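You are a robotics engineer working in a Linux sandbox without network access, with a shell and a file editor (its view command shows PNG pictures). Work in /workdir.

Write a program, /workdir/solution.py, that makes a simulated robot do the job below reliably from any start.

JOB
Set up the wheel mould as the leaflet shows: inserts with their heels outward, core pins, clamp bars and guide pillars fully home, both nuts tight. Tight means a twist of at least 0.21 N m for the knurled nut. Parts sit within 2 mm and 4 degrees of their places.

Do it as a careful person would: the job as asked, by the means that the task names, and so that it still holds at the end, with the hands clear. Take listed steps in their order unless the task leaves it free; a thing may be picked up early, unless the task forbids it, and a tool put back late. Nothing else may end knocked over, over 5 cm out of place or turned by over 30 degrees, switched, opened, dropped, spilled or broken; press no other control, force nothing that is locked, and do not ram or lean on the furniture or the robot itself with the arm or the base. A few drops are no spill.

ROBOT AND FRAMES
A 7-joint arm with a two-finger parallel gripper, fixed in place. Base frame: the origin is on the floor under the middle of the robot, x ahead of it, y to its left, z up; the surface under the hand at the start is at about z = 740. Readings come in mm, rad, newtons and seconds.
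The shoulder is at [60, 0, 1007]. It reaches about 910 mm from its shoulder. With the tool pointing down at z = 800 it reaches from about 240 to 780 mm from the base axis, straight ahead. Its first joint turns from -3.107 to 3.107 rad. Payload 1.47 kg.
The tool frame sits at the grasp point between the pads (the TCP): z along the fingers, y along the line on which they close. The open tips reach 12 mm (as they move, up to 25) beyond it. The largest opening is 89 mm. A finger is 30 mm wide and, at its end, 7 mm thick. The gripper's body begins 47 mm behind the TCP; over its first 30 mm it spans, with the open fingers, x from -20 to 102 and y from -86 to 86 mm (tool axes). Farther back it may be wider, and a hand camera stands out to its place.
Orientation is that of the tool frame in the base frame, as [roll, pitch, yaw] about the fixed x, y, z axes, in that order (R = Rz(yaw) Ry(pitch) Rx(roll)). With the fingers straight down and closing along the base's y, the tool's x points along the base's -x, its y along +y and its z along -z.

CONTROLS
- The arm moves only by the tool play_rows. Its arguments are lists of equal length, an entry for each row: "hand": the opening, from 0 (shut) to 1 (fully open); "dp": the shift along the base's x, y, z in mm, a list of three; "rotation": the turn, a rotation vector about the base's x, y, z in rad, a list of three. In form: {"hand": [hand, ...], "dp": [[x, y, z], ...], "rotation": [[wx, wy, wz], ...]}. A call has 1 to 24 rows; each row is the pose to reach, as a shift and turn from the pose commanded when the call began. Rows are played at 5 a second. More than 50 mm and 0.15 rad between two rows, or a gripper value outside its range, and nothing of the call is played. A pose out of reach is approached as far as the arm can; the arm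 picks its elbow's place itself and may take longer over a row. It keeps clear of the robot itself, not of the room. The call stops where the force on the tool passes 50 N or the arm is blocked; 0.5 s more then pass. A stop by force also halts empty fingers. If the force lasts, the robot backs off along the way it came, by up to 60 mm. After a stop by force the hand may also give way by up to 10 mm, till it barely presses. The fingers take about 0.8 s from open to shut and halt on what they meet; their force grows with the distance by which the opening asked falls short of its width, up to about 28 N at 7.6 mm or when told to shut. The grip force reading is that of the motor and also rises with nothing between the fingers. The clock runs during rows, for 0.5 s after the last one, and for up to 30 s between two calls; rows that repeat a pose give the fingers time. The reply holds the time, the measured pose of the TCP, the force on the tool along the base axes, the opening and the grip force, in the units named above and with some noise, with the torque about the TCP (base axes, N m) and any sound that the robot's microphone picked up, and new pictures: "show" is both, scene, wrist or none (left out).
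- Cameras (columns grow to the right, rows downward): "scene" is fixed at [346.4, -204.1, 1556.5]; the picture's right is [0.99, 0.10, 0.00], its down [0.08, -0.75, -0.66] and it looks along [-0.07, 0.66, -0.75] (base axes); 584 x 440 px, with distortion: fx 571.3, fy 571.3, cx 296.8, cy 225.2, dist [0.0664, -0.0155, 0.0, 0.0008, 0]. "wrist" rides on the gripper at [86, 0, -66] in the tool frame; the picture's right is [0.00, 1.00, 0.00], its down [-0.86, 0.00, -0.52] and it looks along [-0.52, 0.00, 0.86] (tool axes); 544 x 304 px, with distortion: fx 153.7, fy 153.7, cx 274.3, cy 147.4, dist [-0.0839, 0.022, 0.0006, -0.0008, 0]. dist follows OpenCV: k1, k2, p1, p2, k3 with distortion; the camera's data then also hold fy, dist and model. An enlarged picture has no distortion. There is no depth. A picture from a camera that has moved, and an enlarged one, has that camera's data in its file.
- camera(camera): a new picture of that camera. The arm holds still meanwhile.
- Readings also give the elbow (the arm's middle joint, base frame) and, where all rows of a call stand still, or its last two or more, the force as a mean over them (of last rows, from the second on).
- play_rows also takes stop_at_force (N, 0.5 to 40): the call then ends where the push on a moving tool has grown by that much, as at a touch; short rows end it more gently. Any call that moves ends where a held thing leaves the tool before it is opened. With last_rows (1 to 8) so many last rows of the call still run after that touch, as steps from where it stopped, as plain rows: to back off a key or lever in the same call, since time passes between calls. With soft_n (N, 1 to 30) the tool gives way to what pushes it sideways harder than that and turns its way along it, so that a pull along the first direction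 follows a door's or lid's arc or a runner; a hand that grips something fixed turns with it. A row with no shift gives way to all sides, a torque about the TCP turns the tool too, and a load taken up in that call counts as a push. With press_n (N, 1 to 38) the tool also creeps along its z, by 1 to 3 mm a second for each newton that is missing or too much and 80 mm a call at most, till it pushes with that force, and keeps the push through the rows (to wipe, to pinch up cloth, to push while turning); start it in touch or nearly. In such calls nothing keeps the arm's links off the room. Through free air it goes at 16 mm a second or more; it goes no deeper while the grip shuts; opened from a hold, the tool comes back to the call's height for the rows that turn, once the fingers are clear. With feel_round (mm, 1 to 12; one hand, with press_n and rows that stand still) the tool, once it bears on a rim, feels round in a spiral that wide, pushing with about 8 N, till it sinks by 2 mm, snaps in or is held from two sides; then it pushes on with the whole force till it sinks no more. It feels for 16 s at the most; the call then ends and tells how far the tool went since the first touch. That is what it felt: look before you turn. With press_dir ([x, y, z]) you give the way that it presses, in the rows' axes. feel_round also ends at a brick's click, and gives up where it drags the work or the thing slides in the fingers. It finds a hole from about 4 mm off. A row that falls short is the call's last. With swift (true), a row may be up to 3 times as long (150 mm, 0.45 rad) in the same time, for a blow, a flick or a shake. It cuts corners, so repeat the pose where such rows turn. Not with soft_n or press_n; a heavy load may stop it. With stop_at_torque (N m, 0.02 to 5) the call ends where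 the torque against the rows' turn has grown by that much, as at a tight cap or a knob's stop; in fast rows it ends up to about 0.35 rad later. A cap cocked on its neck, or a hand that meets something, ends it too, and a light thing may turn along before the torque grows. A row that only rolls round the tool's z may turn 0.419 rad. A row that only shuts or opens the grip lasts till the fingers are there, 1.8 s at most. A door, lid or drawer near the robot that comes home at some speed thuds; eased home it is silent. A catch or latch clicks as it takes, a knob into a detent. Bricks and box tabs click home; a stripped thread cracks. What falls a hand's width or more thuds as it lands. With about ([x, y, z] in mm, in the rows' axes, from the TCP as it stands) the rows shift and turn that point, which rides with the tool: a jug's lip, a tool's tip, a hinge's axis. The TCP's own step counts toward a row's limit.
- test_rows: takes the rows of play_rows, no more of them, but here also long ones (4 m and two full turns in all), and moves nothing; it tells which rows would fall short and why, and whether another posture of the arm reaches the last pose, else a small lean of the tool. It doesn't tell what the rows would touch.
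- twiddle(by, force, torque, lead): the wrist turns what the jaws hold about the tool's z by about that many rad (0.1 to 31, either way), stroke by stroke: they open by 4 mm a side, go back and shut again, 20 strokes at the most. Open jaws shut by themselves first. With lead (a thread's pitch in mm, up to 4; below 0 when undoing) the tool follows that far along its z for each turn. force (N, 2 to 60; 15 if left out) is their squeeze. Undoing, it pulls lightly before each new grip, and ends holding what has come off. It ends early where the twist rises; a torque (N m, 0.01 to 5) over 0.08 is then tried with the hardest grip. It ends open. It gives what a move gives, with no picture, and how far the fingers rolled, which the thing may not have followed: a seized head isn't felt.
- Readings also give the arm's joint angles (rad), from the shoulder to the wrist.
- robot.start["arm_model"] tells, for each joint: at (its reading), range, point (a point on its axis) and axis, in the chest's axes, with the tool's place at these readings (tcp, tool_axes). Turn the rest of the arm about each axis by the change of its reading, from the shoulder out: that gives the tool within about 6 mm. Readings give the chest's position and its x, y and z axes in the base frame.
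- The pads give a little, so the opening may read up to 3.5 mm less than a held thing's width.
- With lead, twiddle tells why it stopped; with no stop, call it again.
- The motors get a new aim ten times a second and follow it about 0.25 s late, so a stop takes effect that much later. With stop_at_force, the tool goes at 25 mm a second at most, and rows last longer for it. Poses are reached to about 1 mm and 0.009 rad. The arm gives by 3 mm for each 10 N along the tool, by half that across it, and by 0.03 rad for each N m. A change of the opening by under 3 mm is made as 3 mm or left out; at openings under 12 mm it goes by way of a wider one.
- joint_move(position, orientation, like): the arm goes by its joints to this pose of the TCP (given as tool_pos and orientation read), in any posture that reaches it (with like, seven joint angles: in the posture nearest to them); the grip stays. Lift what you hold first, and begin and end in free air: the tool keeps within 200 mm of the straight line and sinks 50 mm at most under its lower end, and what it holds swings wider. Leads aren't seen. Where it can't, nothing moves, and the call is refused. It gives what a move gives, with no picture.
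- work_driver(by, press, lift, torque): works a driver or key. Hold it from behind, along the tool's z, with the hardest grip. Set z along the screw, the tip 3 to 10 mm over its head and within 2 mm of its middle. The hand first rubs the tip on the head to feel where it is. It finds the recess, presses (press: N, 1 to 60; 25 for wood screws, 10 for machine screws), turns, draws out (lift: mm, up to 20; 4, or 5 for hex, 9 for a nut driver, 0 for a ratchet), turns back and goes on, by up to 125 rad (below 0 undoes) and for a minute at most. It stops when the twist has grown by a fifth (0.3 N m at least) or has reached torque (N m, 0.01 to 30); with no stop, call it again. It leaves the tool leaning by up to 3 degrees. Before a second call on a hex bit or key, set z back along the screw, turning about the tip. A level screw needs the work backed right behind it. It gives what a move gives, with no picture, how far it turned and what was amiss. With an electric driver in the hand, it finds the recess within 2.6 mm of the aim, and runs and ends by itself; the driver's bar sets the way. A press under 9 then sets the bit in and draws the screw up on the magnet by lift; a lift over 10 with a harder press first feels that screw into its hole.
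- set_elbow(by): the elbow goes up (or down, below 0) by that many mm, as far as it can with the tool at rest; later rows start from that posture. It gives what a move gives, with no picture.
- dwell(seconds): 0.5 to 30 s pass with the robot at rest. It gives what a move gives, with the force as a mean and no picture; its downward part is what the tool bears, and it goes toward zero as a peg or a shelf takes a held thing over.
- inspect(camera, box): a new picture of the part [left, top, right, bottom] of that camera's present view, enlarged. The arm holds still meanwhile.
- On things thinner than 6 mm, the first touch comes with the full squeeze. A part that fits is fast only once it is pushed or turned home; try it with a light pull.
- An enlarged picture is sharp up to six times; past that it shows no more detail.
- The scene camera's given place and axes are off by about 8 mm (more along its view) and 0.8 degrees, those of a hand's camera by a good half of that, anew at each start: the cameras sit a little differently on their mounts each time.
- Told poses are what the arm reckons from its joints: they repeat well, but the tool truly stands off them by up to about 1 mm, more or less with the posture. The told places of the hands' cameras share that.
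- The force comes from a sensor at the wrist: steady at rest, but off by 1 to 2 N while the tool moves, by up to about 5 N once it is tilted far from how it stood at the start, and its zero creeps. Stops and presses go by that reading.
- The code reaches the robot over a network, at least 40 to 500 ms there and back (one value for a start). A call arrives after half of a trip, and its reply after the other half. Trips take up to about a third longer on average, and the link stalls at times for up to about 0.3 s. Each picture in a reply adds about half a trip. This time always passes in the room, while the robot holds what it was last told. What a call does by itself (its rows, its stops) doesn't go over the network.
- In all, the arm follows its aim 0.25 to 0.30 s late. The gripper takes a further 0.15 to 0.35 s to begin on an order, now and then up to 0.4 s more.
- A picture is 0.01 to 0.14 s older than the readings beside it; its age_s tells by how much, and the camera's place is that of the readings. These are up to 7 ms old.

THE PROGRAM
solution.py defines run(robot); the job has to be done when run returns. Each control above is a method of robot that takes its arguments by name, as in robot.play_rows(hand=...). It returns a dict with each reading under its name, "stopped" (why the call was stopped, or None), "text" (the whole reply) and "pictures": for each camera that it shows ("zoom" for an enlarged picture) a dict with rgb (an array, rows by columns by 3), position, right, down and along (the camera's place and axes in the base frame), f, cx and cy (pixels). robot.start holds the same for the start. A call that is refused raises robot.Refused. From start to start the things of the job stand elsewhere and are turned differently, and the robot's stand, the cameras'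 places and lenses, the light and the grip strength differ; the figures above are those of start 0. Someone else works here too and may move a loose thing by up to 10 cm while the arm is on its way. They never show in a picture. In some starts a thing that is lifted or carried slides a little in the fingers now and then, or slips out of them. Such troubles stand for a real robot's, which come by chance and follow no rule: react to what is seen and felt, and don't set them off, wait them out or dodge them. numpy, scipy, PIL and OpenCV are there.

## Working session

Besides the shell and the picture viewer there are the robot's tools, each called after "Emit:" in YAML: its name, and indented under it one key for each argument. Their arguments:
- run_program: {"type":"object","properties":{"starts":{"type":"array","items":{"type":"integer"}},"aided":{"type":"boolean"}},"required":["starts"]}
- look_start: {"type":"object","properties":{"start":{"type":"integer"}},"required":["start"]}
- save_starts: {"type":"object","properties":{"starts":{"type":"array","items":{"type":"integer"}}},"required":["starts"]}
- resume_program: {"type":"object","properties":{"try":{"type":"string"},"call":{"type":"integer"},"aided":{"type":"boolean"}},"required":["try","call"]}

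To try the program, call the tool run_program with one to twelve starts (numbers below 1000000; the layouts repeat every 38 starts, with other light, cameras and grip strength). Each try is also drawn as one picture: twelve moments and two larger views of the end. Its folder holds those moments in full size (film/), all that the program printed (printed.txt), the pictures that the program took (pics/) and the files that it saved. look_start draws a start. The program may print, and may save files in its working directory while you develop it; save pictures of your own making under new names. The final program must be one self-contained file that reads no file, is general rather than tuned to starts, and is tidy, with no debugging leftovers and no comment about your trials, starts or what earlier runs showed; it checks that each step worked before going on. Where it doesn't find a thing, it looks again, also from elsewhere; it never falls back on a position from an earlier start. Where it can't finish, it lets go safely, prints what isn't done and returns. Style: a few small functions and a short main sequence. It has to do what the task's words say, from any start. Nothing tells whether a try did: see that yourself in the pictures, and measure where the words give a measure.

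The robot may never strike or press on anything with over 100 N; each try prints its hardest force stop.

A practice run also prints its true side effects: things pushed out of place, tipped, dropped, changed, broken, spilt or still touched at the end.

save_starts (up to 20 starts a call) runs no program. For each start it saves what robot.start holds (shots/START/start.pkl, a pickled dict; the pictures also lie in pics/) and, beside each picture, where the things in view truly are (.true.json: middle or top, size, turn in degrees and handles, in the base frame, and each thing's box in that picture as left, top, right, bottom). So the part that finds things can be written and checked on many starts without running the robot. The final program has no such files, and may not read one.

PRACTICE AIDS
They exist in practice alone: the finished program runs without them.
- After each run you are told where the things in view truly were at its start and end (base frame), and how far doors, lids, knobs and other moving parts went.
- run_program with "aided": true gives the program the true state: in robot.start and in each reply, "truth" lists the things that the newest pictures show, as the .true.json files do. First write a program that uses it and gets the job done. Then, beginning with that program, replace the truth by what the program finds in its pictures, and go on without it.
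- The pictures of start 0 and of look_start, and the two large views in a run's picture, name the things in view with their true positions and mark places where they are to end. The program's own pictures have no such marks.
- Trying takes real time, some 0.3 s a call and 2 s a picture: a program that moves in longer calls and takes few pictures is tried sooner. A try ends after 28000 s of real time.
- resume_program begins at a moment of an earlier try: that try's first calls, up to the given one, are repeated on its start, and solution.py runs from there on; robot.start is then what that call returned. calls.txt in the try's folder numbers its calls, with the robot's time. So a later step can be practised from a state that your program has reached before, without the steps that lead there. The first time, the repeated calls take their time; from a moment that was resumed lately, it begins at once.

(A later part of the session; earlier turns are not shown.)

View /workdir/v/b.png

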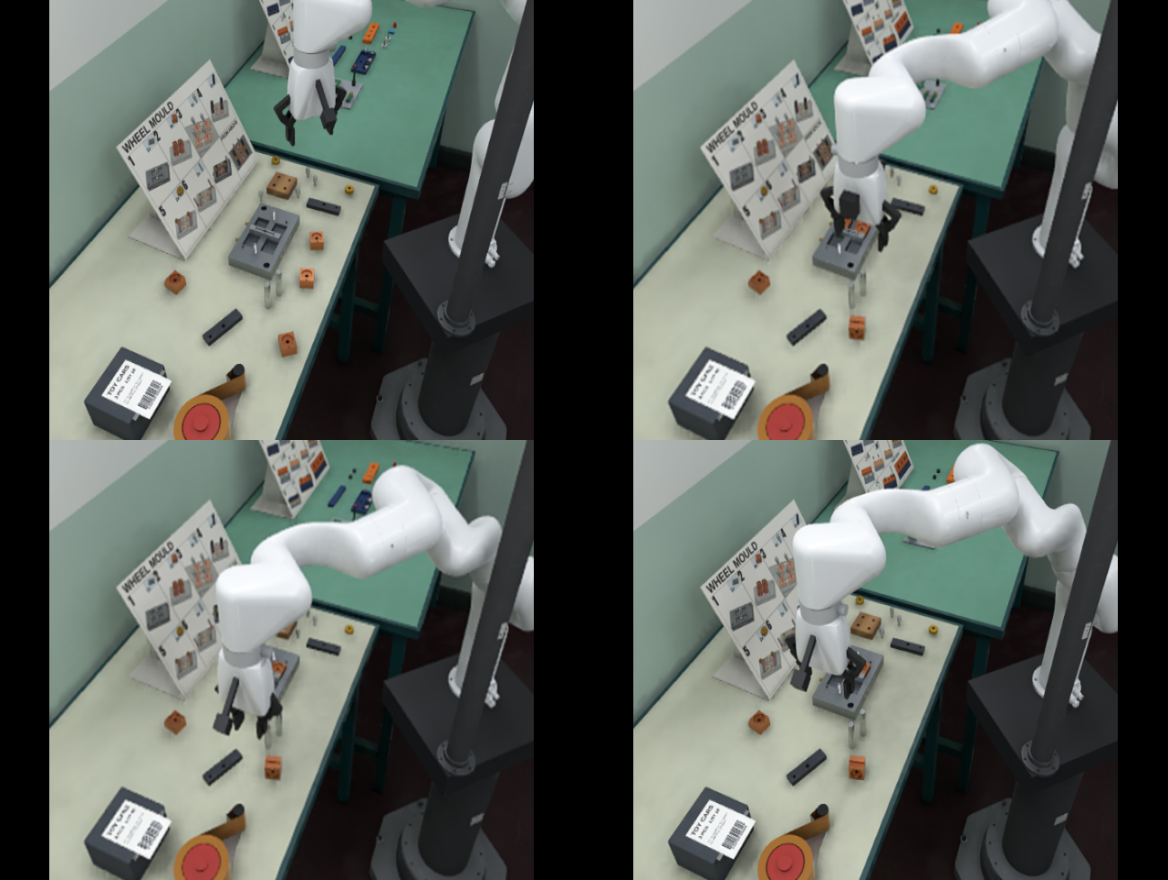

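```bash
cd /workdir; ls; cat b.sh; cat src/a_shapes.py src/b_vision.py
```

```text
D0.pkl
__pycache__
b.sh
c.py
cal.pkl
dev.py
dk.py
ed.py
exp.py
exp1.py
exp2.py
lay.py
lib0.py
m1.py
m2.py
m3.py
mont.py
pics
rows.pkl
runs
s.sh
shots
solution.py
src
src_013
src_016
st.py
start0
t1.py
t10.py
t11.py
t2.py
t3.py
t4.py
t5.py
t6.py
t7.py
t8.py
t9.py
util.py
v
vis0.py
cd /workdir && cat src/*.py dev.py > solution.py && python3 -m py_compile solution.py && wc -l solution.py
"""Sets up the wheel mould: inserts, core pins, clamp bars, nuts, guide pillars.

Lengths are in mm and poses are 4 x 4 matrices in the base frame. A part's own
frame has its origin on its top face, on the axis of its hole, with z up.
"""
from contextlib import suppress
from dataclasses import dataclass
from itertools import combinations, cycle, product

import cv2
import numpy as np
from numpy.linalg import inv, norm
from scipy.optimize import least_squares
from scipy.spatial import Delaunay
from scipy.spatial.transform import Rotation

PI = np.pi
TABLE = 740.0       # height of the bench top
CLEAR = 824.0       # height at which a thing passes over all parts
LOOKOUT = 900.0     # height of the TCP for a look at a part and its neighbours


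# ---------------------------------------------------------------- geometry

def frame(at=(0, 0, 0), turn=(0, 0, 0)):
    pose = np.eye(4)
    pose[:3, :3] = Rotation.from_rotvec(turn).as_matrix()
    pose[:3, 3] = at
    return pose


def flat(x, y, z, yaw=0.0):
    return frame((x, y, z), (0, 0, yaw))


def raised(pose, by):
    return flat(0, 0, by) @ pose


def at_height(pose, z):
    return raised(pose, z - pose[2, 3])


def apply(pose, points):
    return np.asarray(points, float) @ pose[:3, :3].T + pose[:3, 3]


def rotvec(pose):
    return Rotation.from_matrix(pose[:3, :3]).as_rotvec()


def yaw_of(pose):
    return np.arctan2(-pose[0, 1], pose[1, 1])


def apart(a, b):
    return norm(a[:2, 3] - b[:2, 3])


def wrap(angle):
    return (angle + PI) % (2 * PI) - PI


def around(pose, x, y, z=(0,)):
    """The corners of a box about a pose."""
    return apply(pose, [(a, b, c) for a in (-x, x) for b in (-y, y) for c in z])


def line(a, b, step=2.5):
    """Edge samples: rows of point and tangent."""
    a, b = np.array(a, float), np.array(b, float)
    count = max(2, int(norm(b - a) / step))
    share = (np.arange(count)[:, None] + 1) / (count + 1)
    return np.hstack([a + (b - a) * share, np.tile((b - a) / norm(b - a), (count, 1))])


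def chain(corners, z, step=2.5):
    return np.vstack([line((*a, z), (*b, z), step) for a, b in zip(corners, corners[1:])])


def rect(x0, x1, y0, y1, z, step=2.5):
    return chain([(x0, y0), (x1, y0), (x1, y1), (x0, y1), (x0, y0)], z, step)


def ring(x, y, z, radius, count=24):
    t = np.arange(count) * 2 * PI / count
    cos, sin, nil = np.cos(t), np.sin(t), np.zeros(count)
    return np.stack([x + radius * cos, y + radius * sin, z + nil, -sin, cos, nil], 1)


def block(x0, x1, y0, y1, z0, z1, corner=0.0):
    """A solid: its pose, its half sizes and the radius of its upright corners."""
    low, high = np.array([x0, y0, z0], float), np.array([x1, y1, z1], float)
    return frame((low + high) / 2), abs(high - low) / 2, corner


def post(x, y, radius, z0, z1):
    return block(x - radius, x + radius, y - radius, y + radius, z0, z1, radius)


def moved(pose, solids):
    return [(pose @ at, half, corner) for at, half, corner in solids]


def distance(solids, points):
    """Signed distance from each point to the nearest solid."""
    nearest = np.full(points.shape[:-1], 1e3)
    for at, half, corner in solids:
        out = abs((points - at[:3, 3]) @ at[:3, :3]) - half + (corner, corner, 0)
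        x, y, z = out[..., 0], out[..., 1], out[..., 2]
        side = np.hypot(x.clip(0), y.clip(0)) + np.maximum(x, y).clip(None, 0) - corner
        nearest = np.minimum(
            nearest, np.hypot(side.clip(0), z.clip(0)) + np.maximum(side, z).clip(None, 0))
    return nearest


def skin(solids):
    """Points spread over the faces of block-shaped solids."""
    points = []
    for at, half, _ in solids:
        step = max(6, half.min() / 1.5)
        axes = [np.linspace(-h, h, int(2 * h / step) + 2) for h in half]
        grid = np.stack(np.meshgrid(*axes), -1).reshape(-1, 3)
        points.append(apply(at, grid[(abs(grid) >= half - 1e-6).any(1)]))
    return np.vstack(points)


# ---------------------------------------------------------------- the things

@dataclass(eq=False)
class Kind:
    name: str
    height: float
    edges: np.ndarray       # those at z = 0 outline the top face
    solids: list
    patch: np.ndarray = None  # points of the top face at which the colour is read
    colour: callable = None   # test of red, green and blue, relative to the bench top
    period: float = 0.0     # turn after which the top face looks alike; 0 if round
    grain: float = 1.0      # mm per pixel of the search
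    width: float = 0.0      # between the fingers
    depth: float = 0.0      # of the fingertips below the top face
    seats: tuple = ()       # poses in the bolster's frame
    entry: float = 0.0      # height over its seat at which the part first meets it
    twins: tuple = (np.eye(4),)     # turns after which its outline is the same
    mark: np.ndarray = None   # points of a dark mark that tells the twins apart
    upright: "Kind" = None    # for a part that has fallen, what it is when it stands right
    better: tuple = ()      # the kinds that it becomes by a turn about y, each with its pose

    @property
    def part(self):
        return self.upright or self


def both_ends(*seats):
    return tuple(flat(0, 0, 0, turn) @ seat for seat in seats for turn in (0, PI))


def bolster_edges():
    edges = [rect(-99.9, 99.9, -61.7, 61.7, 0, 5), rect(-7.7, 7.7, -44.9, 44.9, 12.8, 5),
             ring(0, 0, 12.8, 4.4, 12)]
    for s in (1, -1):
        edges += [ring(85.1 * s, 44.2 * s, 0, 7.95), ring(60 * s, 0, 26.7, 2.85, 10)]
        edges += [chain([(10 * s, 8.4 * t), (50.5 * s, 8.4 * t), (50.5 * s, 45.6 * t),
                         (10 * s, 45.6 * t)], 0, 4) for t in (1, -1)]
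    return np.vstack(edges)


def insert_edges():
    h = 17.75
    return np.vstack(
        [rect(-h, h, -h, h, 0), ring(0, 0, 0, 14.1, 36), ring(0, 0, -4.7, 4.05, 12),
         line((-17.5, 1.25, 0), (-14.3, 1.25, 0), 1), line((-17.5, -1.25, 0), (-14.3, -1.25, 0), 1),
         chain([(h, -h), (23.8, -h), (23.8, h), (h, h)], -12), rect(-h, 23.8, -h, h, -26, 5)])


def on_its_side(kind, *ends):
    """A fallen pin or pillar; the origin is at its middle, and x points to its foot."""
    half, radius = kind.height / 2, kind.width / 2
    tops = [frame((-end * half, 0, 0), (0, -end * PI / 2, 0)) for end in ends]
    return Kind(f"fallen {kind.name}", radius, rect(-half, half, -radius, radius, 0), moved(tops[0], kind.solids),
                period=2 * PI, width=kind.width, depth=8, upright=kind, better=[(kind, top) for top in tops])


def tumbled_insert(yaw, pitch, by_way_of=None):
    """An insert on another face; the origin is at the middle of the top of its bounding box."""
    profile = [(-17.75, -24.5), (-17.75, 0), (17.75, 0), (17.75, -12), (23.8, -12), (23.8, -24.5)]
    edges = [ring(0, 0, 0, 14.1, 36), rect(-16.25, 22.3, -16.25, 16.25, -26)]
    for (x, z), (next_x, next_z) in zip(profile, profile[1:] + profile[:1]):
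        edges += [line((x, -17.75, z), (x, 17.75, z))]
        edges += [line((x, y, z), (next_x, y, next_z)) for y in (-17.75, 17.75)]
    turn = frame(turn=(0, pitch, 0)) @ flat(0, 0, 0, yaw)
    corners = apply(turn, skin(INSERT.solids))
    size = np.ptp(corners, axis=0)
    rest = frame(size * (0.5, 0.5, 0) - corners.max(0)) @ turn
    points, tangents = np.hsplit(np.vstack(edges), 2)
    better = (by_way_of, rest @ inv(by_way_of.better[0][1])) if by_way_of else (INSERT, rest)
    return Kind("tumbled insert", size[2], np.hstack([apply(rest, points), apply(turn, tangents)]).round(3),
                moved(rest, INSERT.solids), ring(0, 0, 0, 8), copper, period=2 * PI, grain=1.6,
                width=size[1], depth=size[2] - 10, upright=INSERT, better=[better])


def copper(r, g, b):
    return r > 1.08 * g and 0.55 * g < b < 0.95 * g


def steel(r, g, b):
    return g > 0.45 and r < 1.15 * g and b > 1.03 * g


BOLSTER = Kind(
    "bolster", 27.2, bolster_edges(),
    [block(-100, 100, -61.7, 61.7, -27.2, 0), block(-7.7, 7.7, -45, 45, 0, 12.8),
     post(60, 0, 4, 0, 26.7), post(-60, 0, 4, 0, 26.7), post(60, -38, 3, 0, 9.5),
     post(-60, 38, 3, 0, 9.5)],
    rect(-90, 90, -55, 55, 0, 20), lambda r, g, b: g > 0.25 and b > g, period=PI, grain=2.5)
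HOLDER = Kind(
    "pin holder", 20, np.vstack([rect(-36, 36, -36, 36, 0, 4)] + [
        ring(x, y, 0, 4.6, 12) for x in (-18, 18) for y in (-18, 18)]),
    [block(-36, 36, -36, 36, -20, 0)],
    ring(0, 0, 0, 10), lambda r, g, b: r > 1.15 * g > 1.2 * b, period=PI / 2, grain=2)
LEAFLET = Kind("leaflet", 0, rect(-210, 210, 0, 297, 0, 10), [block(-230, 230, 0, 305, -240, 0)])
INSERT = Kind(
    "insert", 26, insert_edges(),
    [block(-17.75, 17.75, -17.75, 17.75, -26, 0), block(17, 23.8, -17.75, 17.75, -26, -12)],
    ring(0, 0, 0, 16), copper, period=PI / 2, grain=1.2,
    width=35.6, depth=10, seats=both_ends(flat(26.1, 27, 12.8), flat(26.1, -27, 12.8)), entry=26,
    twins=tuple(flat(0, 0, 0, k * PI / 2) for k in range(4)), mark=line((-17, 0, 0), (-15, 0, 0), 0.6))
PIN = Kind(
    "core pin", 30, ring(0, 0, 0, 6.03, 40),
    [post(0, 0, 7, -15, 0), post(0, 0, 4, -30, -15)],
    ring(0, 0, 0, 3), steel, grain=0.7,
    width=14, depth=8, seats=both_ends(flat(26.1, 27, 23.2), flat(26.1, -27, 23.2)), entry=15)
BAR = Kind(
    "clamp bar", 12, np.vstack([rect(-15.5, 9.8, -49.8, 49.8, 0, 4), ring(0, 0, 0, 4.7),
                                ring(0, -38, 0, 3.45, 20)]),
    [block(-15.5, 9.8, -49.8, 49.8, -12, 0)],
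    rect(-11, -7, -40, 40, 0, 10), lambda r, g, b: g < 0.7 and b > 1.03 * g, period=2 * PI,
    grain=1.6, width=25.4, depth=6, seats=both_ends(flat(60, 0, 12.8)), entry=26,
    twins=(np.eye(4), flat(-5.7, 0, 0, PI)))
NUT = Kind(
    "knurled nut", 14, np.vstack([ring(0, 0, 0, 13.3, 41), ring(0, 0, 0, 4.15, 30)]),
    [post(0, 0, 13.8, -14, 0)],
    ring(0, 0, 0, 9), lambda r, g, b: b < 0.64 * g and r < 1.5 * g, grain=1,
    width=27.3, depth=9, seats=both_ends(flat(60, 0, 26.8)), entry=14)
PILLAR = Kind(
    "guide pillar", 70, ring(0, 0, 0, 6.8, 40),
    [post(0, 0, 8, -70, 0)],
    ring(0, 0, 0, 3.5), steel, grain=0.7,
    width=16, depth=22, seats=both_ends(flat(85.1, 44.2, 46.9)), entry=23)
STEPS = (INSERT, PIN, BAR, NUT, PILLAR)
LYING = (on_its_side(PIN, 1), on_its_side(PILLAR, 1, -1))
HEEL_UP = tumbled_insert(0, -PI / 2)
TUMBLED = (HEEL_UP, tumbled_insert(PI / 2, PI / 2), tumbled_insert(-PI / 2, PI / 2), tumbled_insert(0, PI, HEEL_UP))
UPTURNED = Kind(
    "upturned core pin", 15, np.vstack([ring(0, 0, 0, 6.9, 40), ring(0, 0, 15, 3.2, 24)]),
    [post(0, 0, 7, -15, 0), post(0, 0, 4, 0, 15)],
    ring(0, 0, 0, 5.4), steel, grain=0.7, width=14, depth=8, upright=PIN)


@dataclass(eq=False)
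class Thing:
    kind: Kind
    pose: np.ndarray
    score: float = 1.0      # share of its edges that the pictures bear out

    def solids(self):
        return moved(self.pose, self.kind.solids)

    def bounds(self, margin=8):
        return around(self.pose, *abs(self.kind.edges[:, :2]).max(0) + margin, z=(0, -self.kind.height))


SHOULDER = np.array([60.0, 0.0, 1007.0])
UPPER_ARM, FOREARM, FULL_SPAN = 297.7, 351.2, 632.0
FULL_OPENING = 88.8


def tip_length(opening):
    """How far the fingertips reach beyond the TCP; the fingers swing on 55 mm links."""
    return np.sqrt(55 ** 2 - (opening / 2 - 8.9) ** 2) - 30.6


def hand_solids(opening):
    tip, gap = tip_length(opening), opening / 2
    solids = [block(-22, 22, -50, 50, -77, -47), block(-40, 40, -60, 60, -150, -77),
              block(70, 104, -20, 20, -85, -47), block(-80, -40, -25, 25, -150, -90)]
    for s in (1, -1):
        solids += [block(-15, 15, s * gap, s * (gap + 7), tip - 8, tip),
                   block(-15, 15, s * gap, s * (gap + 12.5), tip - 43, tip - 8),
                   block(-23, 23, s * gap, s * (gap + 24), tip - 55, tip - 43),
                   block(-23, 23, s * min(gap, 20), s * max(gap + 44, 58), -77, tip - 55)]
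    return solids


# ---------------------------------------------------------------- seeing

CLOSE = (5, 3, 1.5, 0.7, 0.4)   # reaches of a fit in a close picture


class View:
    """A picture and its camera. `mount` corrects the camera's told pose, `blind` hides."""

    def __init__(self, picture, mount=np.eye(4), blind=()):
        self.told = np.eye(4)
        self.told[:3] = np.transpose([picture[k] for k in ("right", "down", "along", "position")])
        self.pose, self.blind = self.told @ mount, list(blind)
        self.f, self.centre = picture["f"], np.array([picture["cx"], picture["cy"]])
        self.dist = picture.get("dist", (0, 0))
        self.rgb = picture["rgb"]
        self.image = cv2.GaussianBlur(self.rgb.astype(np.float32), (0, 0), 0.7)
        self.size = np.array(self.rgb.shape[1::-1])

    @property
    def middle(self):
        """The point of the bench top at which the camera looks."""
        return self.pose[:3, 3] + self.pose[:3, 2] * (TABLE - self.pose[2, 3]) / self.pose[2, 2]

    def project(self, points):
        local = (points - self.pose[:3, 3]) @ self.pose[:3, :3]
        ray = local[..., :2] / local[..., 2:].clip(1)
        r2 = (ray ** 2).sum(-1, keepdims=True).clip(None, 4)
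        return ray * (1 + self.dist[0] * r2 + self.dist[1] * r2 ** 2) * self.f + self.centre

    def rays(self, pixels):
        lens = np.array([[self.f, 0, self.centre[0]], [0, self.f, self.centre[1]], [0, 0, 1]])
        local = cv2.undistortPoints(np.reshape(pixels, (-1, 1, 2)), lens, np.r_[self.dist[:2], 0.0, 0])
        rays = np.insert(local[:, 0], 2, 1, axis=1) @ self.pose[:3, :3].T
        return rays / norm(rays, axis=1, keepdims=True)

    def inside(self, pixels):
        return ((pixels > 3) & (pixels < self.size - 4)).all(-1)

    def sample(self, pixels):
        return cv2.remap(self.image, pixels.clip(-9, 9999).astype(np.float32), None,
                         cv2.INTER_LINEAR, borderMode=cv2.BORDER_REPLICATE)

    def sees(self, points, solids=()):
        rays = self.pose[:3, 3] - points
        length = norm(rays, axis=1, keepdims=True)
        rays, shown = rays / length, self.inside(self.project(points))
        near = points[:, None] + rays[:, None] * np.geomspace(2, 70, 18)[:, None]
        far = points[:, None] + rays[:, None] * (length - np.arange(45, 150, 4)).clip(2)[..., None]
        return shown & (distance(solids, near).min(1) > -0.3) & (distance(self.blind, far).min(1) > 0)

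    def edges_near(self, pixels, normals, reach):
        """Offset along each normal to the nearest clear edge, NaN where there is none."""
        steps = np.arange(-reach - 1.5, reach + 1.6, 0.5)
        across = pixels[:, None] + normals[:, None] * steps[:, None]
        along = (normals[:, ::-1] * (1.5, -1.5))[:, None]
        profile = sum(self.sample(across + k * along) for k in (-1, 0, 1)) / 3
        slope = norm(profile[:, 2:] - profile[:, :-2], axis=2)
        before, here, after, steps = slope[:, :-2], slope[:, 1:-1], slope[:, 2:], steps[2:-2]
        peak = (here >= before) & (here > after) & (here > 3.5)
        merit = peak * np.sqrt(here.clip(None, 30)) * np.exp(-(steps / reach) ** 2)
        best = np.arange(len(pixels)), merit.argmax(1)
        bend = (before - 2 * here + after)[best].clip(None, -1e-6)
        return np.where(peak[best], steps[best[1]] + 0.25 * (before - after)[best] / bend, np.nan)

    def match(self, edges, pose, reach):
        """Pairs model edges with picture edges at most `reach` mm away."""
        points = apply(pose, edges[:, :3])
        pixels = self.project(points)
        tangents = self.project(points + 0.1 * edges[:, 3:] @ pose[:3, :3].T) - pixels
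        normals = tangents[:, ::-1] * (1, -1) / norm(tangents, axis=1, keepdims=True).clip(1e-9)
        scale = self.f / norm(pose[:3, 3] - self.pose[:3, 3])
        return pixels, normals, self.edges_near(pixels, normals, max(2.0, reach * scale))

    def colour(self, pose, points):
        return np.median(self.sample(self.project(apply(pose, points[None, :, :3])))[0], axis=0)


def shifted(pose, by):
    return pose @ frame(by[:3], by[3:6])


def fit(kind, pose, views, spread, others=(), reaches=(3, 1.5, 0.7), mount=None):
    """Lays a kind's edges on those of the views, starting from `pose`.

    `spread` tells how far the pose may be off, as shifts and turns in its own axes. With
    `mount`, the spread of the camera's seat on the hand, the views' cameras are fitted too.
    """
    spread = np.concatenate([spread, () if mount is None else mount])
    cameras, x = [view.pose for view in views], np.zeros(len(spread))

    def place(x):
        if mount is not None:
            for view, camera in zip(views, cameras):
                view.pose = shifted(camera, (x * spread)[6:])
        return shifted(pose, x * spread)

    def misses(x):
        at = place(x)
        return np.concatenate([((view.project(apply(at, points)) - pixels) * normals).sum(1)
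                               for view, points, pixels, normals in pairs])

    solids = moved(pose, kind.solids) + list(others)
    shown = [(view, kind.edges[view.sees(apply(pose, kind.edges[:, :3]), solids)]) for view in views]
    total = sum(len(edges) for _, edges in shown)
    if total < 0.3 * len(kind.edges):
        return Thing(kind, pose, 0.0)
    for reach in reaches:
        pairs = []
        for view, edges in shown:
            if len(edges):
                pixels, normals, off = view.match(edges, place(x), reach)
                ok = ~np.isnan(off)
                pairs.append((view, edges[ok, :3], (pixels + normals * off[:, None])[ok], normals[ok]))
        slopes = np.stack([(misses(x + 1e-3 * e) - misses(x)) / 1e-3 for e in np.eye(len(x))], 1)
        miss = misses(x)
        if len(miss) < 8:
            return Thing(kind, pose, 0.0)
        for _ in range(8):
            noise = max(0.35, 1.5 * np.median(abs(miss)))
            weighted = slopes.T / (noise ** 2 + miss ** 2) / 4
            step = -np.linalg.solve(weighted @ slopes + np.eye(len(x)), weighted @ miss + x)
            x, miss = x + step, miss + slopes @ step
    tolerance = np.concatenate([
        np.full(len(points), max(0.8, 0.3 * view.f / norm(pose[:3, 3] - view.pose[:3, 3])))
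        for view, points, _, _ in pairs])
    return Thing(kind, place(x), (abs(miss) < tolerance).sum() / total)


def level_grid(centre, span, z, grain):
    steps = np.arange(-span, span, grain)
    x, y = np.meshgrid(centre[0] + steps, centre[1] + steps)
    return np.stack([x, y, np.full_like(x, z)], -1)


def edge_field(view, grid):
    """The view's edge directions, as doubled angles, at the points of a grid."""
    pixels = view.project(grid)
    image = cv2.GaussianBlur(view.sample(pixels), (0, 0), 0.7)
    slope = cv2.Sobel(image, cv2.CV_32F, 1, 0) + 1j * cv2.Sobel(image, cv2.CV_32F, 0, 1)
    field = (slope ** 2).sum(-1) * view.inside(pixels)
    return (field / (abs(field) + 30 ** 2)).astype(np.complex64)


def likely_places(kind, view, z, centre, span, count):
    """Poses near `centre` at which the outline of the kind's top face shows best."""
    grain, top = kind.grain, kind.edges[kind.edges[:, 2] == 0]
    grid = level_grid(centre, span, z, grain)
    field = edge_field(view, grid)
    half = int(norm(top[:, :2], axis=1).max() / grain) + 2
    yaws = np.linspace(0, kind.period, max(1, int(kind.period * half / 2.5)), endpoint=False)
    best, best_yaw = np.zeros(field.shape, np.float32), np.zeros(field.shape)
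    for yaw in yaws:
        spots = (top[:, 0] + 1j * top[:, 1]) * np.exp(1j * yaw) / grain
        kernel = np.zeros((2 * half + 1,) * 2, complex)
        np.add.at(kernel, (np.rint(spots.imag).astype(int) + half, np.rint(spots.real).astype(int) + half),
                  -((top[:, 3] + 1j * top[:, 4]) * np.exp(1j * yaw)) ** 2 / len(top))
        score = sum(cv2.filter2D(part(field), -1, part(kernel), borderType=cv2.BORDER_CONSTANT)
                    for part in (np.real, np.imag))
        best_yaw[score > best] = yaw
        best = np.maximum(best, score)
    peaks = np.argwhere((best == cv2.dilate(best, np.ones((9, 9)))) & (best > 0.25))
    peaks = sorted(map(tuple, peaks), key=lambda peak: -best[peak])[:count]
    return [Thing(kind, flat(*grid[peak], best_yaw[peak]), best[peak]) for peak in peaks]


def lying_in(view, tint, centre, span, others):
    """Pins and pillars on their sides. They mirror the bench, but for a steely band on top."""
    _, green, blue = np.moveaxis(view.image / tint, 2, 0)
    steely = (blue > 1.02 * green + 0.02).astype(np.uint8)
    for at, (x, y, z), _ in others + view.blind:
        corners = view.project(around(at, x + 1, y + 1, (-z, z))).clip(-9999, 9999)
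        cv2.fillConvexPoly(steely, cv2.convexHull(corners.astype(np.int32)), 0)
    grid = level_grid(centre, span, TABLE + 11, 0.7)
    bands = cv2.remap(steely, view.project(grid).clip(-9, 9999).astype(np.float32), None, cv2.INTER_NEAREST)
    count, labels = cv2.connectedComponents(cv2.morphologyEx(bands, cv2.MORPH_OPEN, np.ones((3, 3))))
    for label in range(1, count):
        band = grid[labels == label, :2]
        axes = np.linalg.eigh(np.cov(band.T))[1]
        across, along = ((band - band.mean(0)) @ axes).T
        middle = (along.min() + along.max()) / 2
        foot = axes[:, 1] * np.copysign(1, middle)
        for kind in LYING:
            misfit = abs(np.ptp(along) - kind.upright.height)
            if misfit < 6 and 1.2 < across.std() < kind.width / 4:
                x, y = band.mean(0) + middle * axes[:, 1]
                yield Thing(kind, flat(x, y, TABLE + kind.height, np.arctan2(foot[1], foot[0])), 1 - misfit / 15)


def refit(thing, views, others=(), slack=3.0):
    """The thing, standing as before, laid on its edges in the views."""
    spread = (slack, slack, 0, 0, 0, 0.05 if thing.kind.period else 0)
    return fit(thing.kind, thing.pose, views, spread, others, (slack, slack / 2, 0.7))


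def darkness(thing, view):
    """How much darker the thing is where it should bear its mark than to either side."""
    if thing.kind.mark is None:
        return 1.0
    mark, *sides = (view.colour(thing.pose @ flat(0, y, 0), thing.kind.mark)[0] for y in (0, -4, 4))
    return max(0, 1 - mark / max(min(sides), 1))


def best_twin(thing, view, others=()):
    return max((refit(Thing(thing.kind, thing.pose @ twin), [view], others) for twin in thing.kind.twins),
               key=lambda twin: twin.score + darkness(twin, view))


def confirmed(thing, view):
    return thing.score > 0.55 and darkness(thing, view) > 0.12


def feature_points(views):
    """Points in space that show in two of the views."""
    sift, seen, points = cv2.SIFT_create(contrastThreshold=0.015), [], [np.zeros((0, 3))]
    for view in views:
        marks, looks = sift.detectAndCompute(cv2.cvtColor(view.rgb, cv2.COLOR_RGB2GRAY), None)
        if len(marks) > 2:
            seen.append((view.pose[:3, 3], view.rays([mark.pt for mark in marks]), looks))
    for (a, rays_a, looks_a), (b, rays_b, looks_b) in combinations(seen, 2):
        pairs = [one for one, two in cv2.BFMatcher().knnMatch(looks_a, looks_b, 2)
                 if one.distance < 0.8 * two.distance]
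        u, w = rays_a[[pair.queryIdx for pair in pairs]], rays_b[[pair.trainIdx for pair in pairs]]
        across = np.cross(u, w)
        sine2 = (across ** 2).sum(1).clip(1e-9)
        s, t = ((np.cross(b - a, ray) * across).sum(1) / sine2 for ray in (w, u))
        near, far = a + u * s[:, None], b + w * t[:, None]
        points.append(near[(norm(near - far, axis=1) < 0.008 * s) & (t > 120) & (sine2 > 0.01)])
    return np.vstack(points)


def find_leaflet(views):
    """The leaflet stands in the steep, sloping plane on which most feature points lie."""
    points = feature_points(views)
    points = points[(points[:, 2] > TABLE + 30) & (points[:, 2] < TABLE + 300)]
    if len(points) < 25:
        return None
    trios = points[np.random.default_rng(0).integers(len(points), size=(3, 2000))]
    normals = np.cross(trios[1] - trios[0], trios[2] - trios[0])
    normals /= norm(normals, axis=1, keepdims=True).clip(1e-9)
    on = abs(normals @ points.T - (normals * trios[0]).sum(1, keepdims=True)) < 4
    face = points[on[(on.sum(1) * (abs(abs(normals[:, 2]) - 0.45) < 0.2)).argmax()]]
    normal = np.linalg.svd(face - face.mean(0), full_matrices=False)[2][2]
    normal *= np.sign(normal[2])
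    pose = flat(*face.mean(0), np.arctan2(normal[0], -normal[1])) @ frame(turn=(np.arccos(normal[2]), 0, 0))
    pose = pose @ flat(0, (TABLE - pose[2, 3]) / pose[2, 1], 0)
    left, right = np.percentile(apply(inv(pose), face)[:, 0], (5, 95))
    shifts = np.linspace(right - 210, left + 210, 40)
    return max((fit(LEAFLET, pose @ flat(shift, 0, 0), views, (2, 2, 2, 0.01, 0.01, 0), reaches=(4, 2))
                for shift in shifts), key=lambda found: found.score)
```

```bash
cd /workdir; cat src/c_arm.py src/d_bench.py
```

```text
# ---------------------------------------------------------------- moving

class Trouble(Exception):
    """A step did not work."""


def tool_at(x, y, z, heading, lean=0.0):
    """The tool pointing down with the camera toward `heading`; a lean raises the camera."""
    return flat(x, y, z, heading) @ frame(turn=(PI, 0, 0)) @ frame(turn=(0, lean, 0))


def lean_of(pose):
    return np.arccos(np.clip(-pose[2, 2], -1, 1))


def bearing(pose):
    return np.arctan2(pose[1, 3] - SHOULDER[1], pose[0, 3] - SHOULDER[0])


def roll_of(pose):
    """The last joint's turn: 0 with the camera away from the robot, which it cannot face."""
    return wrap(yaw_of(pose) - PI - bearing(pose))


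def wrist_of(pose):
    """From the shoulder to the wrist: along the tool's z (real) and across it (imaginary)."""
    offset = pose[:3, 3] - SHOULDER
    along = offset @ pose[:3, 2]
    return complex(along - 247, np.sqrt(offset @ offset - along ** 2) - 76)


def reachable(pose):
    """Whether the arm gets there with its elbow up, its wrist bent and no joint at its end."""
    wrist = wrist_of(pose)
    span = abs(wrist)
    if not (185 if lean_of(pose) < 0.1 else 230) < span < FULL_SPAN:
        return False
    forearm = np.arccos((FOREARM ** 2 + span ** 2 - UPPER_ARM ** 2) / (2 * FOREARM * span)) + 0.22
    return np.angle(wrist) - forearm > 0.2 and abs(roll_of(pose)) < 2.85


def drawn_in(pose, by):
    """The pose, moved toward the robot, but no nearer than the arm can work."""
    outward = np.array([np.cos(bearing(pose)), np.sin(bearing(pose)), 0])
    return frame(-outward * min(by, (pose[:3, 3] - SHOULDER) @ outward - 270)) @ pose


def within_reach(pose):
    longest = 76 + np.sqrt(615 ** 2 - (pose[2, 3] + 247 - SHOULDER[2]) ** 2)
    return drawn_in(pose, max(0, norm(pose[:2, 3] - SHOULDER[:2]) - longest))


class Arm:
    def __init__(self, robot):
        self.robot, self.state = robot, robot.start
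        self.aim, self.opening = self.pose, robot.start["opening"]
        self.lens = robot.start["pictures"]["wrist"]
        self.camera = inv(self.pose) @ View(self.lens).told
        self.mount = np.eye(4)

    @property
    def pose(self):
        turn = Rotation.from_euler("xyz", self.state["orientation"]).as_rotvec()
        return frame(self.state["tool_pos"], turn)

    def rows(self, poses):
        return dict(hand=[float(np.clip(self.opening / FULL_OPENING, 0, 1))] * len(poses),
                    dp=[(pose[:3, 3] - self.aim[:3, 3]).tolist() for pose in poses],
                    rotation=[rotvec(pose @ inv(self.aim)).tolist() for pose in poses])

    def play(self, poses, **options):
        """Plays poses as rows; tells why the call stopped, if it did."""
        self.state = self.robot.play_rows(**self.rows(poses), **options)
        self.aim, load = poses[-1], self.state["contact_force"][2]
        if self.state["stopped"] or "press_n" in options:
            self.aim = raised(self.pose, -0.35 * max(0, load - 2))
        elif load < 4:
            error = inv(self.aim) @ self.pose
            share = 0.4 if norm(error[:3, 3]) < 1.2 else 1.0
            self.aim = self.aim @ frame(share * error[:3, 3], share * rotvec(error))
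        return self.state["stopped"]

    def path(self, start, goal, step):
        """Poses on the straight way to the goal, turning as the last joint allows."""
        roll = roll_of(start)
        if start is self.aim:
            roll = wrap(roll + self.state["joint angles"][6]) - self.state["joint angles"][6]
        turn = roll_of(goal) - roll + wrap(bearing(goal) - bearing(start))
        rest = rotvec(inv(start) @ flat(0, 0, 0, -turn) @ goal)
        shift = goal[:3, 3] - start[:3, 3]
        count = int(1.3 * max(norm(shift) / step, (abs(turn) + norm(rest)) / 0.145)) + 1
        shares = np.arange(1, count + 1) / count
        shares -= 0.29 * np.sin(2 * PI * shares) / (2 * PI)
        poses = [flat(0, 0, 0, turn * s) @ start @ frame(turn=rest * s) for s in shares]
        for pose, s in zip(poses, shares):
            pose[:3, 3] = start[:3, 3] + shift * s
        return poses

    def move(self, *goals, step=45, **options):
        for goal in goals:
            poses = self.path(self.aim, goal, step) + [goal] * 2 * (goal is goals[-1])
            for first in range(0, len(poses), 24):
                if stopped := self.play(poses[first:first + 24], **options):
                    return stopped
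        return None

    def go(self, *goals):
        for way in (goals, goals[-1:]):
            if stopped := self.move(*way):
                raise Trouble(f"the arm was {stopped.split(';')[0]}")
            if norm(self.pose[:3, 3] - goals[-1][:3, 3]) < 3 and norm(rotvec(inv(self.pose) @ goals[-1])) < 0.05:
                return
        raise Trouble("the arm fell short of its aim")

    def raise_elbow(self):
        """Keeps the elbow up and the wrist unflipped, and so the joints away from their ends."""
        if 0.6 < abs(self.state["joint angles"][2]) < 1.4:
            self.state = self.robot.set_elbow(by=200)
            LOG('elbow', self.state["joint angles"][2])
        _, _, swivel, _, twist, bend, _ = self.state["joint angles"]
        if abs(swivel) > 1.1 or abs(twist) > 2 or bend < 0:
            here = self.aim
            clear = at_height(drawn_in(here, norm(here[:2, 3] - SHOULDER[:2]) - 400), TABLE + 250)
            if not reachable(clear):
                clear = tool_at(*clear[:3, 3], yaw_of(clear) + PI)
            self.move(at_height(here, clear[2, 3]), clear)
            with suppress(self.robot.Refused):
                self.state = self.robot.joint_move(
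                    position=clear[:3, 3].tolist(),
                    orientation=Rotation.from_matrix(clear[:3, :3]).as_euler("xyz").tolist(),
                    like=[bearing(clear), -0.3, 0, 2.1, 0, 1.2, -roll_of(clear)])
            LOG('joint_move', swivel, twist, bend, np.array(self.state['joint angles']))
            self.aim = self.pose
            self.go(at_height(here, clear[2, 3]), here)

    def close_in(self, goal):
        """Goes down the last 6 mm to the goal in steps that each mend the error left."""
        for height in (4.5, 3, 1.5, 0):
            self.aim = self.pose
            self.go(raised(goal, height))
        self.aim = self.pose

    def grip(self, opening):
        self.opening = opening
        self.play([self.aim] * 2)

    def touch(self, depth, force=4):
        """Goes down by at most `depth`; tells whether something was met."""
        return bool(self.move(raised(self.aim, -depth), step=2.5, stop_at_force=force))

    def look(self, points=None):
        """A wrist picture, enlarged so that it just takes in the points."""
        blind = moved(self.pose, hand_solids(self.state["opening"])[4:])
        if points is None:
            return View(self.robot.camera(camera="wrist")["pictures"]["wrist"], self.mount, blind)
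        whole = View(self.lens)
        whole.pose = self.pose @ self.camera @ self.mount
        pixels = whole.project(np.asarray(points))
        half = np.maximum(np.ptp(pixels, axis=0) / whole.size, 1 / 6).max().clip(0, 1) * whole.size / 2
        middle = ((pixels.min(0) + pixels.max(0)) / 2).clip(half, whole.size - half)
        box = np.concatenate([middle - half, middle + half]).round().astype(int).tolist()
        return View(self.robot.inspect(camera="wrist", box=box)["pictures"]["zoom"], self.mount, blind)


# ---------------------------------------------------------------- knowing the bench

def facing_away(pose):
    """The bolster's pose with its y away from the robot; its two ends are alike."""
    return pose if pose[:2, 1] @ pose[:2, 3] > 0 else pose @ flat(0, 0, 0, PI)


def bolster_in(view, near, span):
    """The bolster as one view shows it, whatever the camera's error."""
    found = [fit(BOLSTER, facing_away(guess.pose), [view], (8, 8, 8, 0.02, 0.02, 0.05), reaches=(6, 4, 2, 1))
             for guess in likely_places(BOLSTER, view, TABLE + BOLSTER.height, near[:2, 3], span, 3)]
    return max(found, key=lambda thing: thing.score, default=Thing(BOLSTER, near, 0))


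def find_bolster(arm):
    """Looks where the first pictures suggest it, then all round."""
    z = TABLE + BOLSTER.height
    hints = [hint for picture in arm.robot.start["pictures"].values()
             for hint in likely_places(BOLSTER, View(picture), z, SHOULDER, 900, 2)]
    stations = [facing_away(hint.pose) for hint in sorted(hints, key=lambda hint: -hint.score)]
    stations += [flat(0, 0, z, bearing(arm.pose) + turn) @ flat(500, 0, 0, -PI / 2)
                 for turn in (0, -0.5, -1, -1.5, 0.5)]
    for station in stations:
        arm.go(within_reach(station @ tool_at(30, -40, 260, PI)))
        found = bolster_in(arm.look(around(station, 200, 150)), station, 300)
        if found.score > 0.55:
            return flat(*found.pose[:2, 3], z, yaw_of(found.pose))
    raise Trouble("the bolster is not to be seen")


def agree(views, home):
    """The bolster's pose and the camera's seat on the hand that suit all views."""
    spread = np.array([20, 20, 0, 0, 0, 0.1, 5, 5, 5, 0.012, 0.012, 0.012])
    seen = [inv(view.pose) @ bolster_in(view, home, 130).pose for view in views]

    def misses(x):
        corners = around(shifted(home, x * spread), 100, 60)
        return np.concatenate([x] + [(around(shifted(view.told, (x * spread)[6:]) @ pose, 100, 60) - corners).ravel()
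                                     for view, pose in zip(views, seen)])

    x = least_squares(misses, np.zeros(12), loss="soft_l1").x * spread
    for view in views:
        view.pose = shifted(view.told, x[6:])
    return fit(BOLSTER, shifted(home, x), views, (8, 8, 0, 0, 0, 0.05), reaches=(3, 2, 1, 0.7), mount=spread[6:])


def calibrate(arm):
    """Finds the bolster, and the seat of the hand's camera from several views of it."""
    for _ in range(3):
        views, home = [], find_bolster(arm)
        for x, y, z, heading in [(30, -40, 180, PI), (-70, 0, 120, 0.75 * PI), (0, -60, 150, PI / 2),
                                 (-20, 30, 110, 0), (0, -60, 130, -PI / 4)]:
            arm.go(within_reach(home @ tool_at(x, y, z, heading)))
            views.append(arm.look(around(home, 115, 75)))
        bolster = agree(views, home)
        if bolster.score > 0.72:
            arm.mount = inv(views[0].told) @ views[0].pose
            return bolster, views
    raise Trouble("the views of the bolster do not agree")


class Bench:
    """What is known of the things on the bench."""

    def __init__(self, arm):
        self.arm, self.held = arm, None
        self.loose, self.filled, self.leaflet, self.felt = [], [], [], []
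        self.stands = cycle([(0, -60, 230, 215), (-40, -110, 200, 270), (40, 0, 210, 270)])
        self.bolster, views = calibrate(arm)
        self.survey(views)
        self.area = Delaunay([*self.bolster.bounds()[:, :2], *(thing.pose[:2, 3] for thing in self.loose)])

    def seat(self, kind, index):
        return Thing(kind, self.bolster.pose @ kind.seats[index])

    def vacant(self, kind):
        return [index for index in range(len(kind.seats)) if (kind, index) not in self.filled]

    def waiting(self, kind):
        return [thing for thing in self.loose if thing.kind.part is kind]

    def solids(self, but=None):
        things = [self.bolster] + [self.seat(*place) for place in self.filled] + self.loose
        return self.leaflet + self.felt + [
            solid for thing in things if thing is not but for solid in thing.solids()]

    def travel(self, goal, hang=25):
        """Goes up, across and to the goal, off the leaflet; the load hangs so far below the TCP."""
        arm = self.arm
        if arm.aim[2, 3] < CLEAR + hang - 1:
            arm.go(at_height(arm.aim, CLEAR + hang))
        arm.raise_elbow()
        over, hand = at_height(goal, max(CLEAR + hang, goal[2, 3])), skin(hand_solids(arm.opening))
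        ways = [[over]] + [[drawn_in(arm.aim, by), drawn_in(over, by), over] for by in (70, 150, 250)]

        def ease(way):
            poses = [pose for a, b in zip([arm.aim] + way, way) for pose in arm.path(a, b, 45)]
            gap = distance(self.leaflet, np.vstack([apply(pose, hand) for pose in poses])).min()
            return min(gap // 4, 5) - 3 * any(abs(wrist_of(pose)) > FULL_SPAN for pose in poses)

        arm.go(*max(ways, key=ease))
        arm.raise_elbow()
        if over[2, 3] > goal[2, 3] + 0.1:
            arm.go(goal)

    def check_bolster(self, held=()):
        """Fits the bolster anew from where the hand is."""
        view = self.arm.look(around(self.bolster.pose, 105, 67))
        found = refit(self.bolster, [view], self.solids(but=self.bolster) + list(held))
        LOG('bolster', found.score, (inv(self.bolster.pose) @ found.pose)[:2, 3])
        if found.score < 0.45:
            raise Trouble("the bolster is not where it was")
        self.bolster = found

    def check_around(self, target):
        """Makes sure that what stood round the target has not been moved."""
        view = self.arm.look(around(target.pose, 120, 120))
        for thing in self.loose:
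            if thing is not target and not thing.kind.upright:
                shown = view.sees(apply(thing.pose, thing.kind.patch[:, :3]), self.solids()).all()
                if shown and refit(thing, [view], self.solids(but=thing)).score < 0.2:
                    raise Trouble(f"a {thing.kind.name} has been moved")

    def proud(self, kind, index):
        """How far above this seat a close look shows a part to stand; None if it shows none."""
        seat = self.seat(kind, index)
        view = self.arm.look(seat.bounds(12))
        for guess in (0, 6, 12, 18):
            found = fit(kind, raised(seat.pose, guess), [view], (1.5, 1.5, 4, 0, 0, 0.02), reaches=CLOSE)
            LOG('SEATED', kind.name, index, found.score, (inv(seat.pose) @ found.pose)[:3, 3], darkness(found, view))
            if confirmed(found, view) and apart(found.pose, seat.pose) < 2.5:
                return found.pose[2, 3] - seat.pose[2, 3]
        return None

    def survey(self, earlier=()):
        """Looks over the bench, each time from other places, and lists the loose things."""
        views, tiles, (ahead, side, height, width) = list(earlier), [], next(self.stands)
        home = self.bolster.pose @ flat(ahead, 0, 0)
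        for x, heading in [(-290, 0), (-110, 0), (50, 0), (210, 0), (230, PI), (60, PI), (-110, PI), (-270, PI)]:
            self.travel(within_reach(home @ tool_at(x, side, height, heading)))
            tiles.append(self.arm.look(around(home @ flat(x, 0, -15), 135, width)))
            if not self.leaflet:
                views.append(self.arm.look())
        if not self.leaflet and (leaflet := find_leaflet(views + tiles)):
            self.leaflet = leaflet.solids()
        self.tint = np.median(np.vstack([tile.rgb.reshape(-1, 3) for tile in tiles]), axis=0)
        if earlier:
            self.loose = self.pick_out(self.standing(tiles, STEPS))
        else:
            self.follow_bolster(tiles)
            self.loose = self.pick_out(self.lying(tiles) + self.standing(tiles, (*STEPS, UPTURNED, *TUMBLED)))
        LOG('survey', len(self.loose), [t.kind.name[-3:] + '%.2f' % t.score for t in self.loose[-4:]])

    def follow_bolster(self, views):
        """Notices if the bolster has been moved."""
        found = max((bolster_in(view, self.bolster.pose, 220) for view in views), key=lambda seen: seen.score)
        LOG('follow', found.score, (inv(self.bolster.pose) @ found.pose)[:3, 3])
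        if found.score > 0.45 and apart(found.pose, self.bolster.pose) > 4:
            self.bolster = Thing(BOLSTER, flat(*found.pose[:2, 3], TABLE + BOLSTER.height, yaw_of(found.pose)))

    def lying(self, views):
        """The pins and pillars on their sides on which several views agree."""
        seen = [thing for view in views
                for thing in lying_in(view, self.tint, view.middle, 300, self.bolster.solids())]
        votes = [sum(other.score for other in seen if other.kind is thing.kind and apart(other.pose, thing.pose) < 5
                     and abs(other.pose[:2, 0] @ thing.pose[:2, 0]) > 0.95) for thing in seen]
        return [Thing(thing.kind, thing.pose, vote + thing.score) for thing, vote in zip(seen, votes) if vote > 1.4]

    def standing(self, views, kinds):
        """Standing things, each rated by all views together and by the two that bear it out best."""
        guesses, rated, taken = [], [], self.leaflet + self.bolster.solids()
        for view, kind in product(views, [HOLDER] + [kind for kind in kinds if self.vacant(kind.part)]):
            guesses += [best_twin(guess, view)
                        for guess in likely_places(kind, view, TABLE + kind.height, view.middle, 300, 40)
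                        if guess.score > 0.35 and not overlaps(guess, taken)
                        and kind.colour(*view.colour(guess.pose, kind.patch) / self.tint)]
        for guess in sorted(guesses, key=lambda guess: -guess.score):
            if guess.score > 0.5 and not overlaps(guess, taken) and not any(
                    other.kind is guess.kind and apart(other.pose, guess.pose) < 5 for other in rated):
                scores = sorted(refit(guess, [view], taken).score for view in views)
                joint = refit(guess, views, taken, 5)
                rated.append(Thing(guess.kind, joint.pose, (joint.score + np.mean(scores[-2:])) / 2))
        return rated

    def pick_out(self, candidates):
        """The likeliest candidates that leave each other room, no more of a kind than are still loose."""
        chosen, taken = [], self.leaflet + self.bolster.solids()
        wanted = {kind: len(self.vacant(kind)) for kind in STEPS} | {HOLDER: 1}
        for thing in sorted(candidates, key=lambda thing: -thing.score):
            if (thing.score > 0.6 and wanted[thing.kind.part] and not overlaps(thing, taken)
                    and all(apart(thing.pose, other.pose) > 9 for other in chosen)):
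                wanted[thing.kind.part] -= 1
                taken += thing.solids()
                chosen.append(thing)
        return chosen


def overlaps(thing, solids):
    foot = apply(at_height(thing.pose, TABLE + 6), thing.kind.edges[:, :3] * (1, 1, 0))
    return distance(solids, foot).min() < (-4 if thing.kind in LYING else -1)
```

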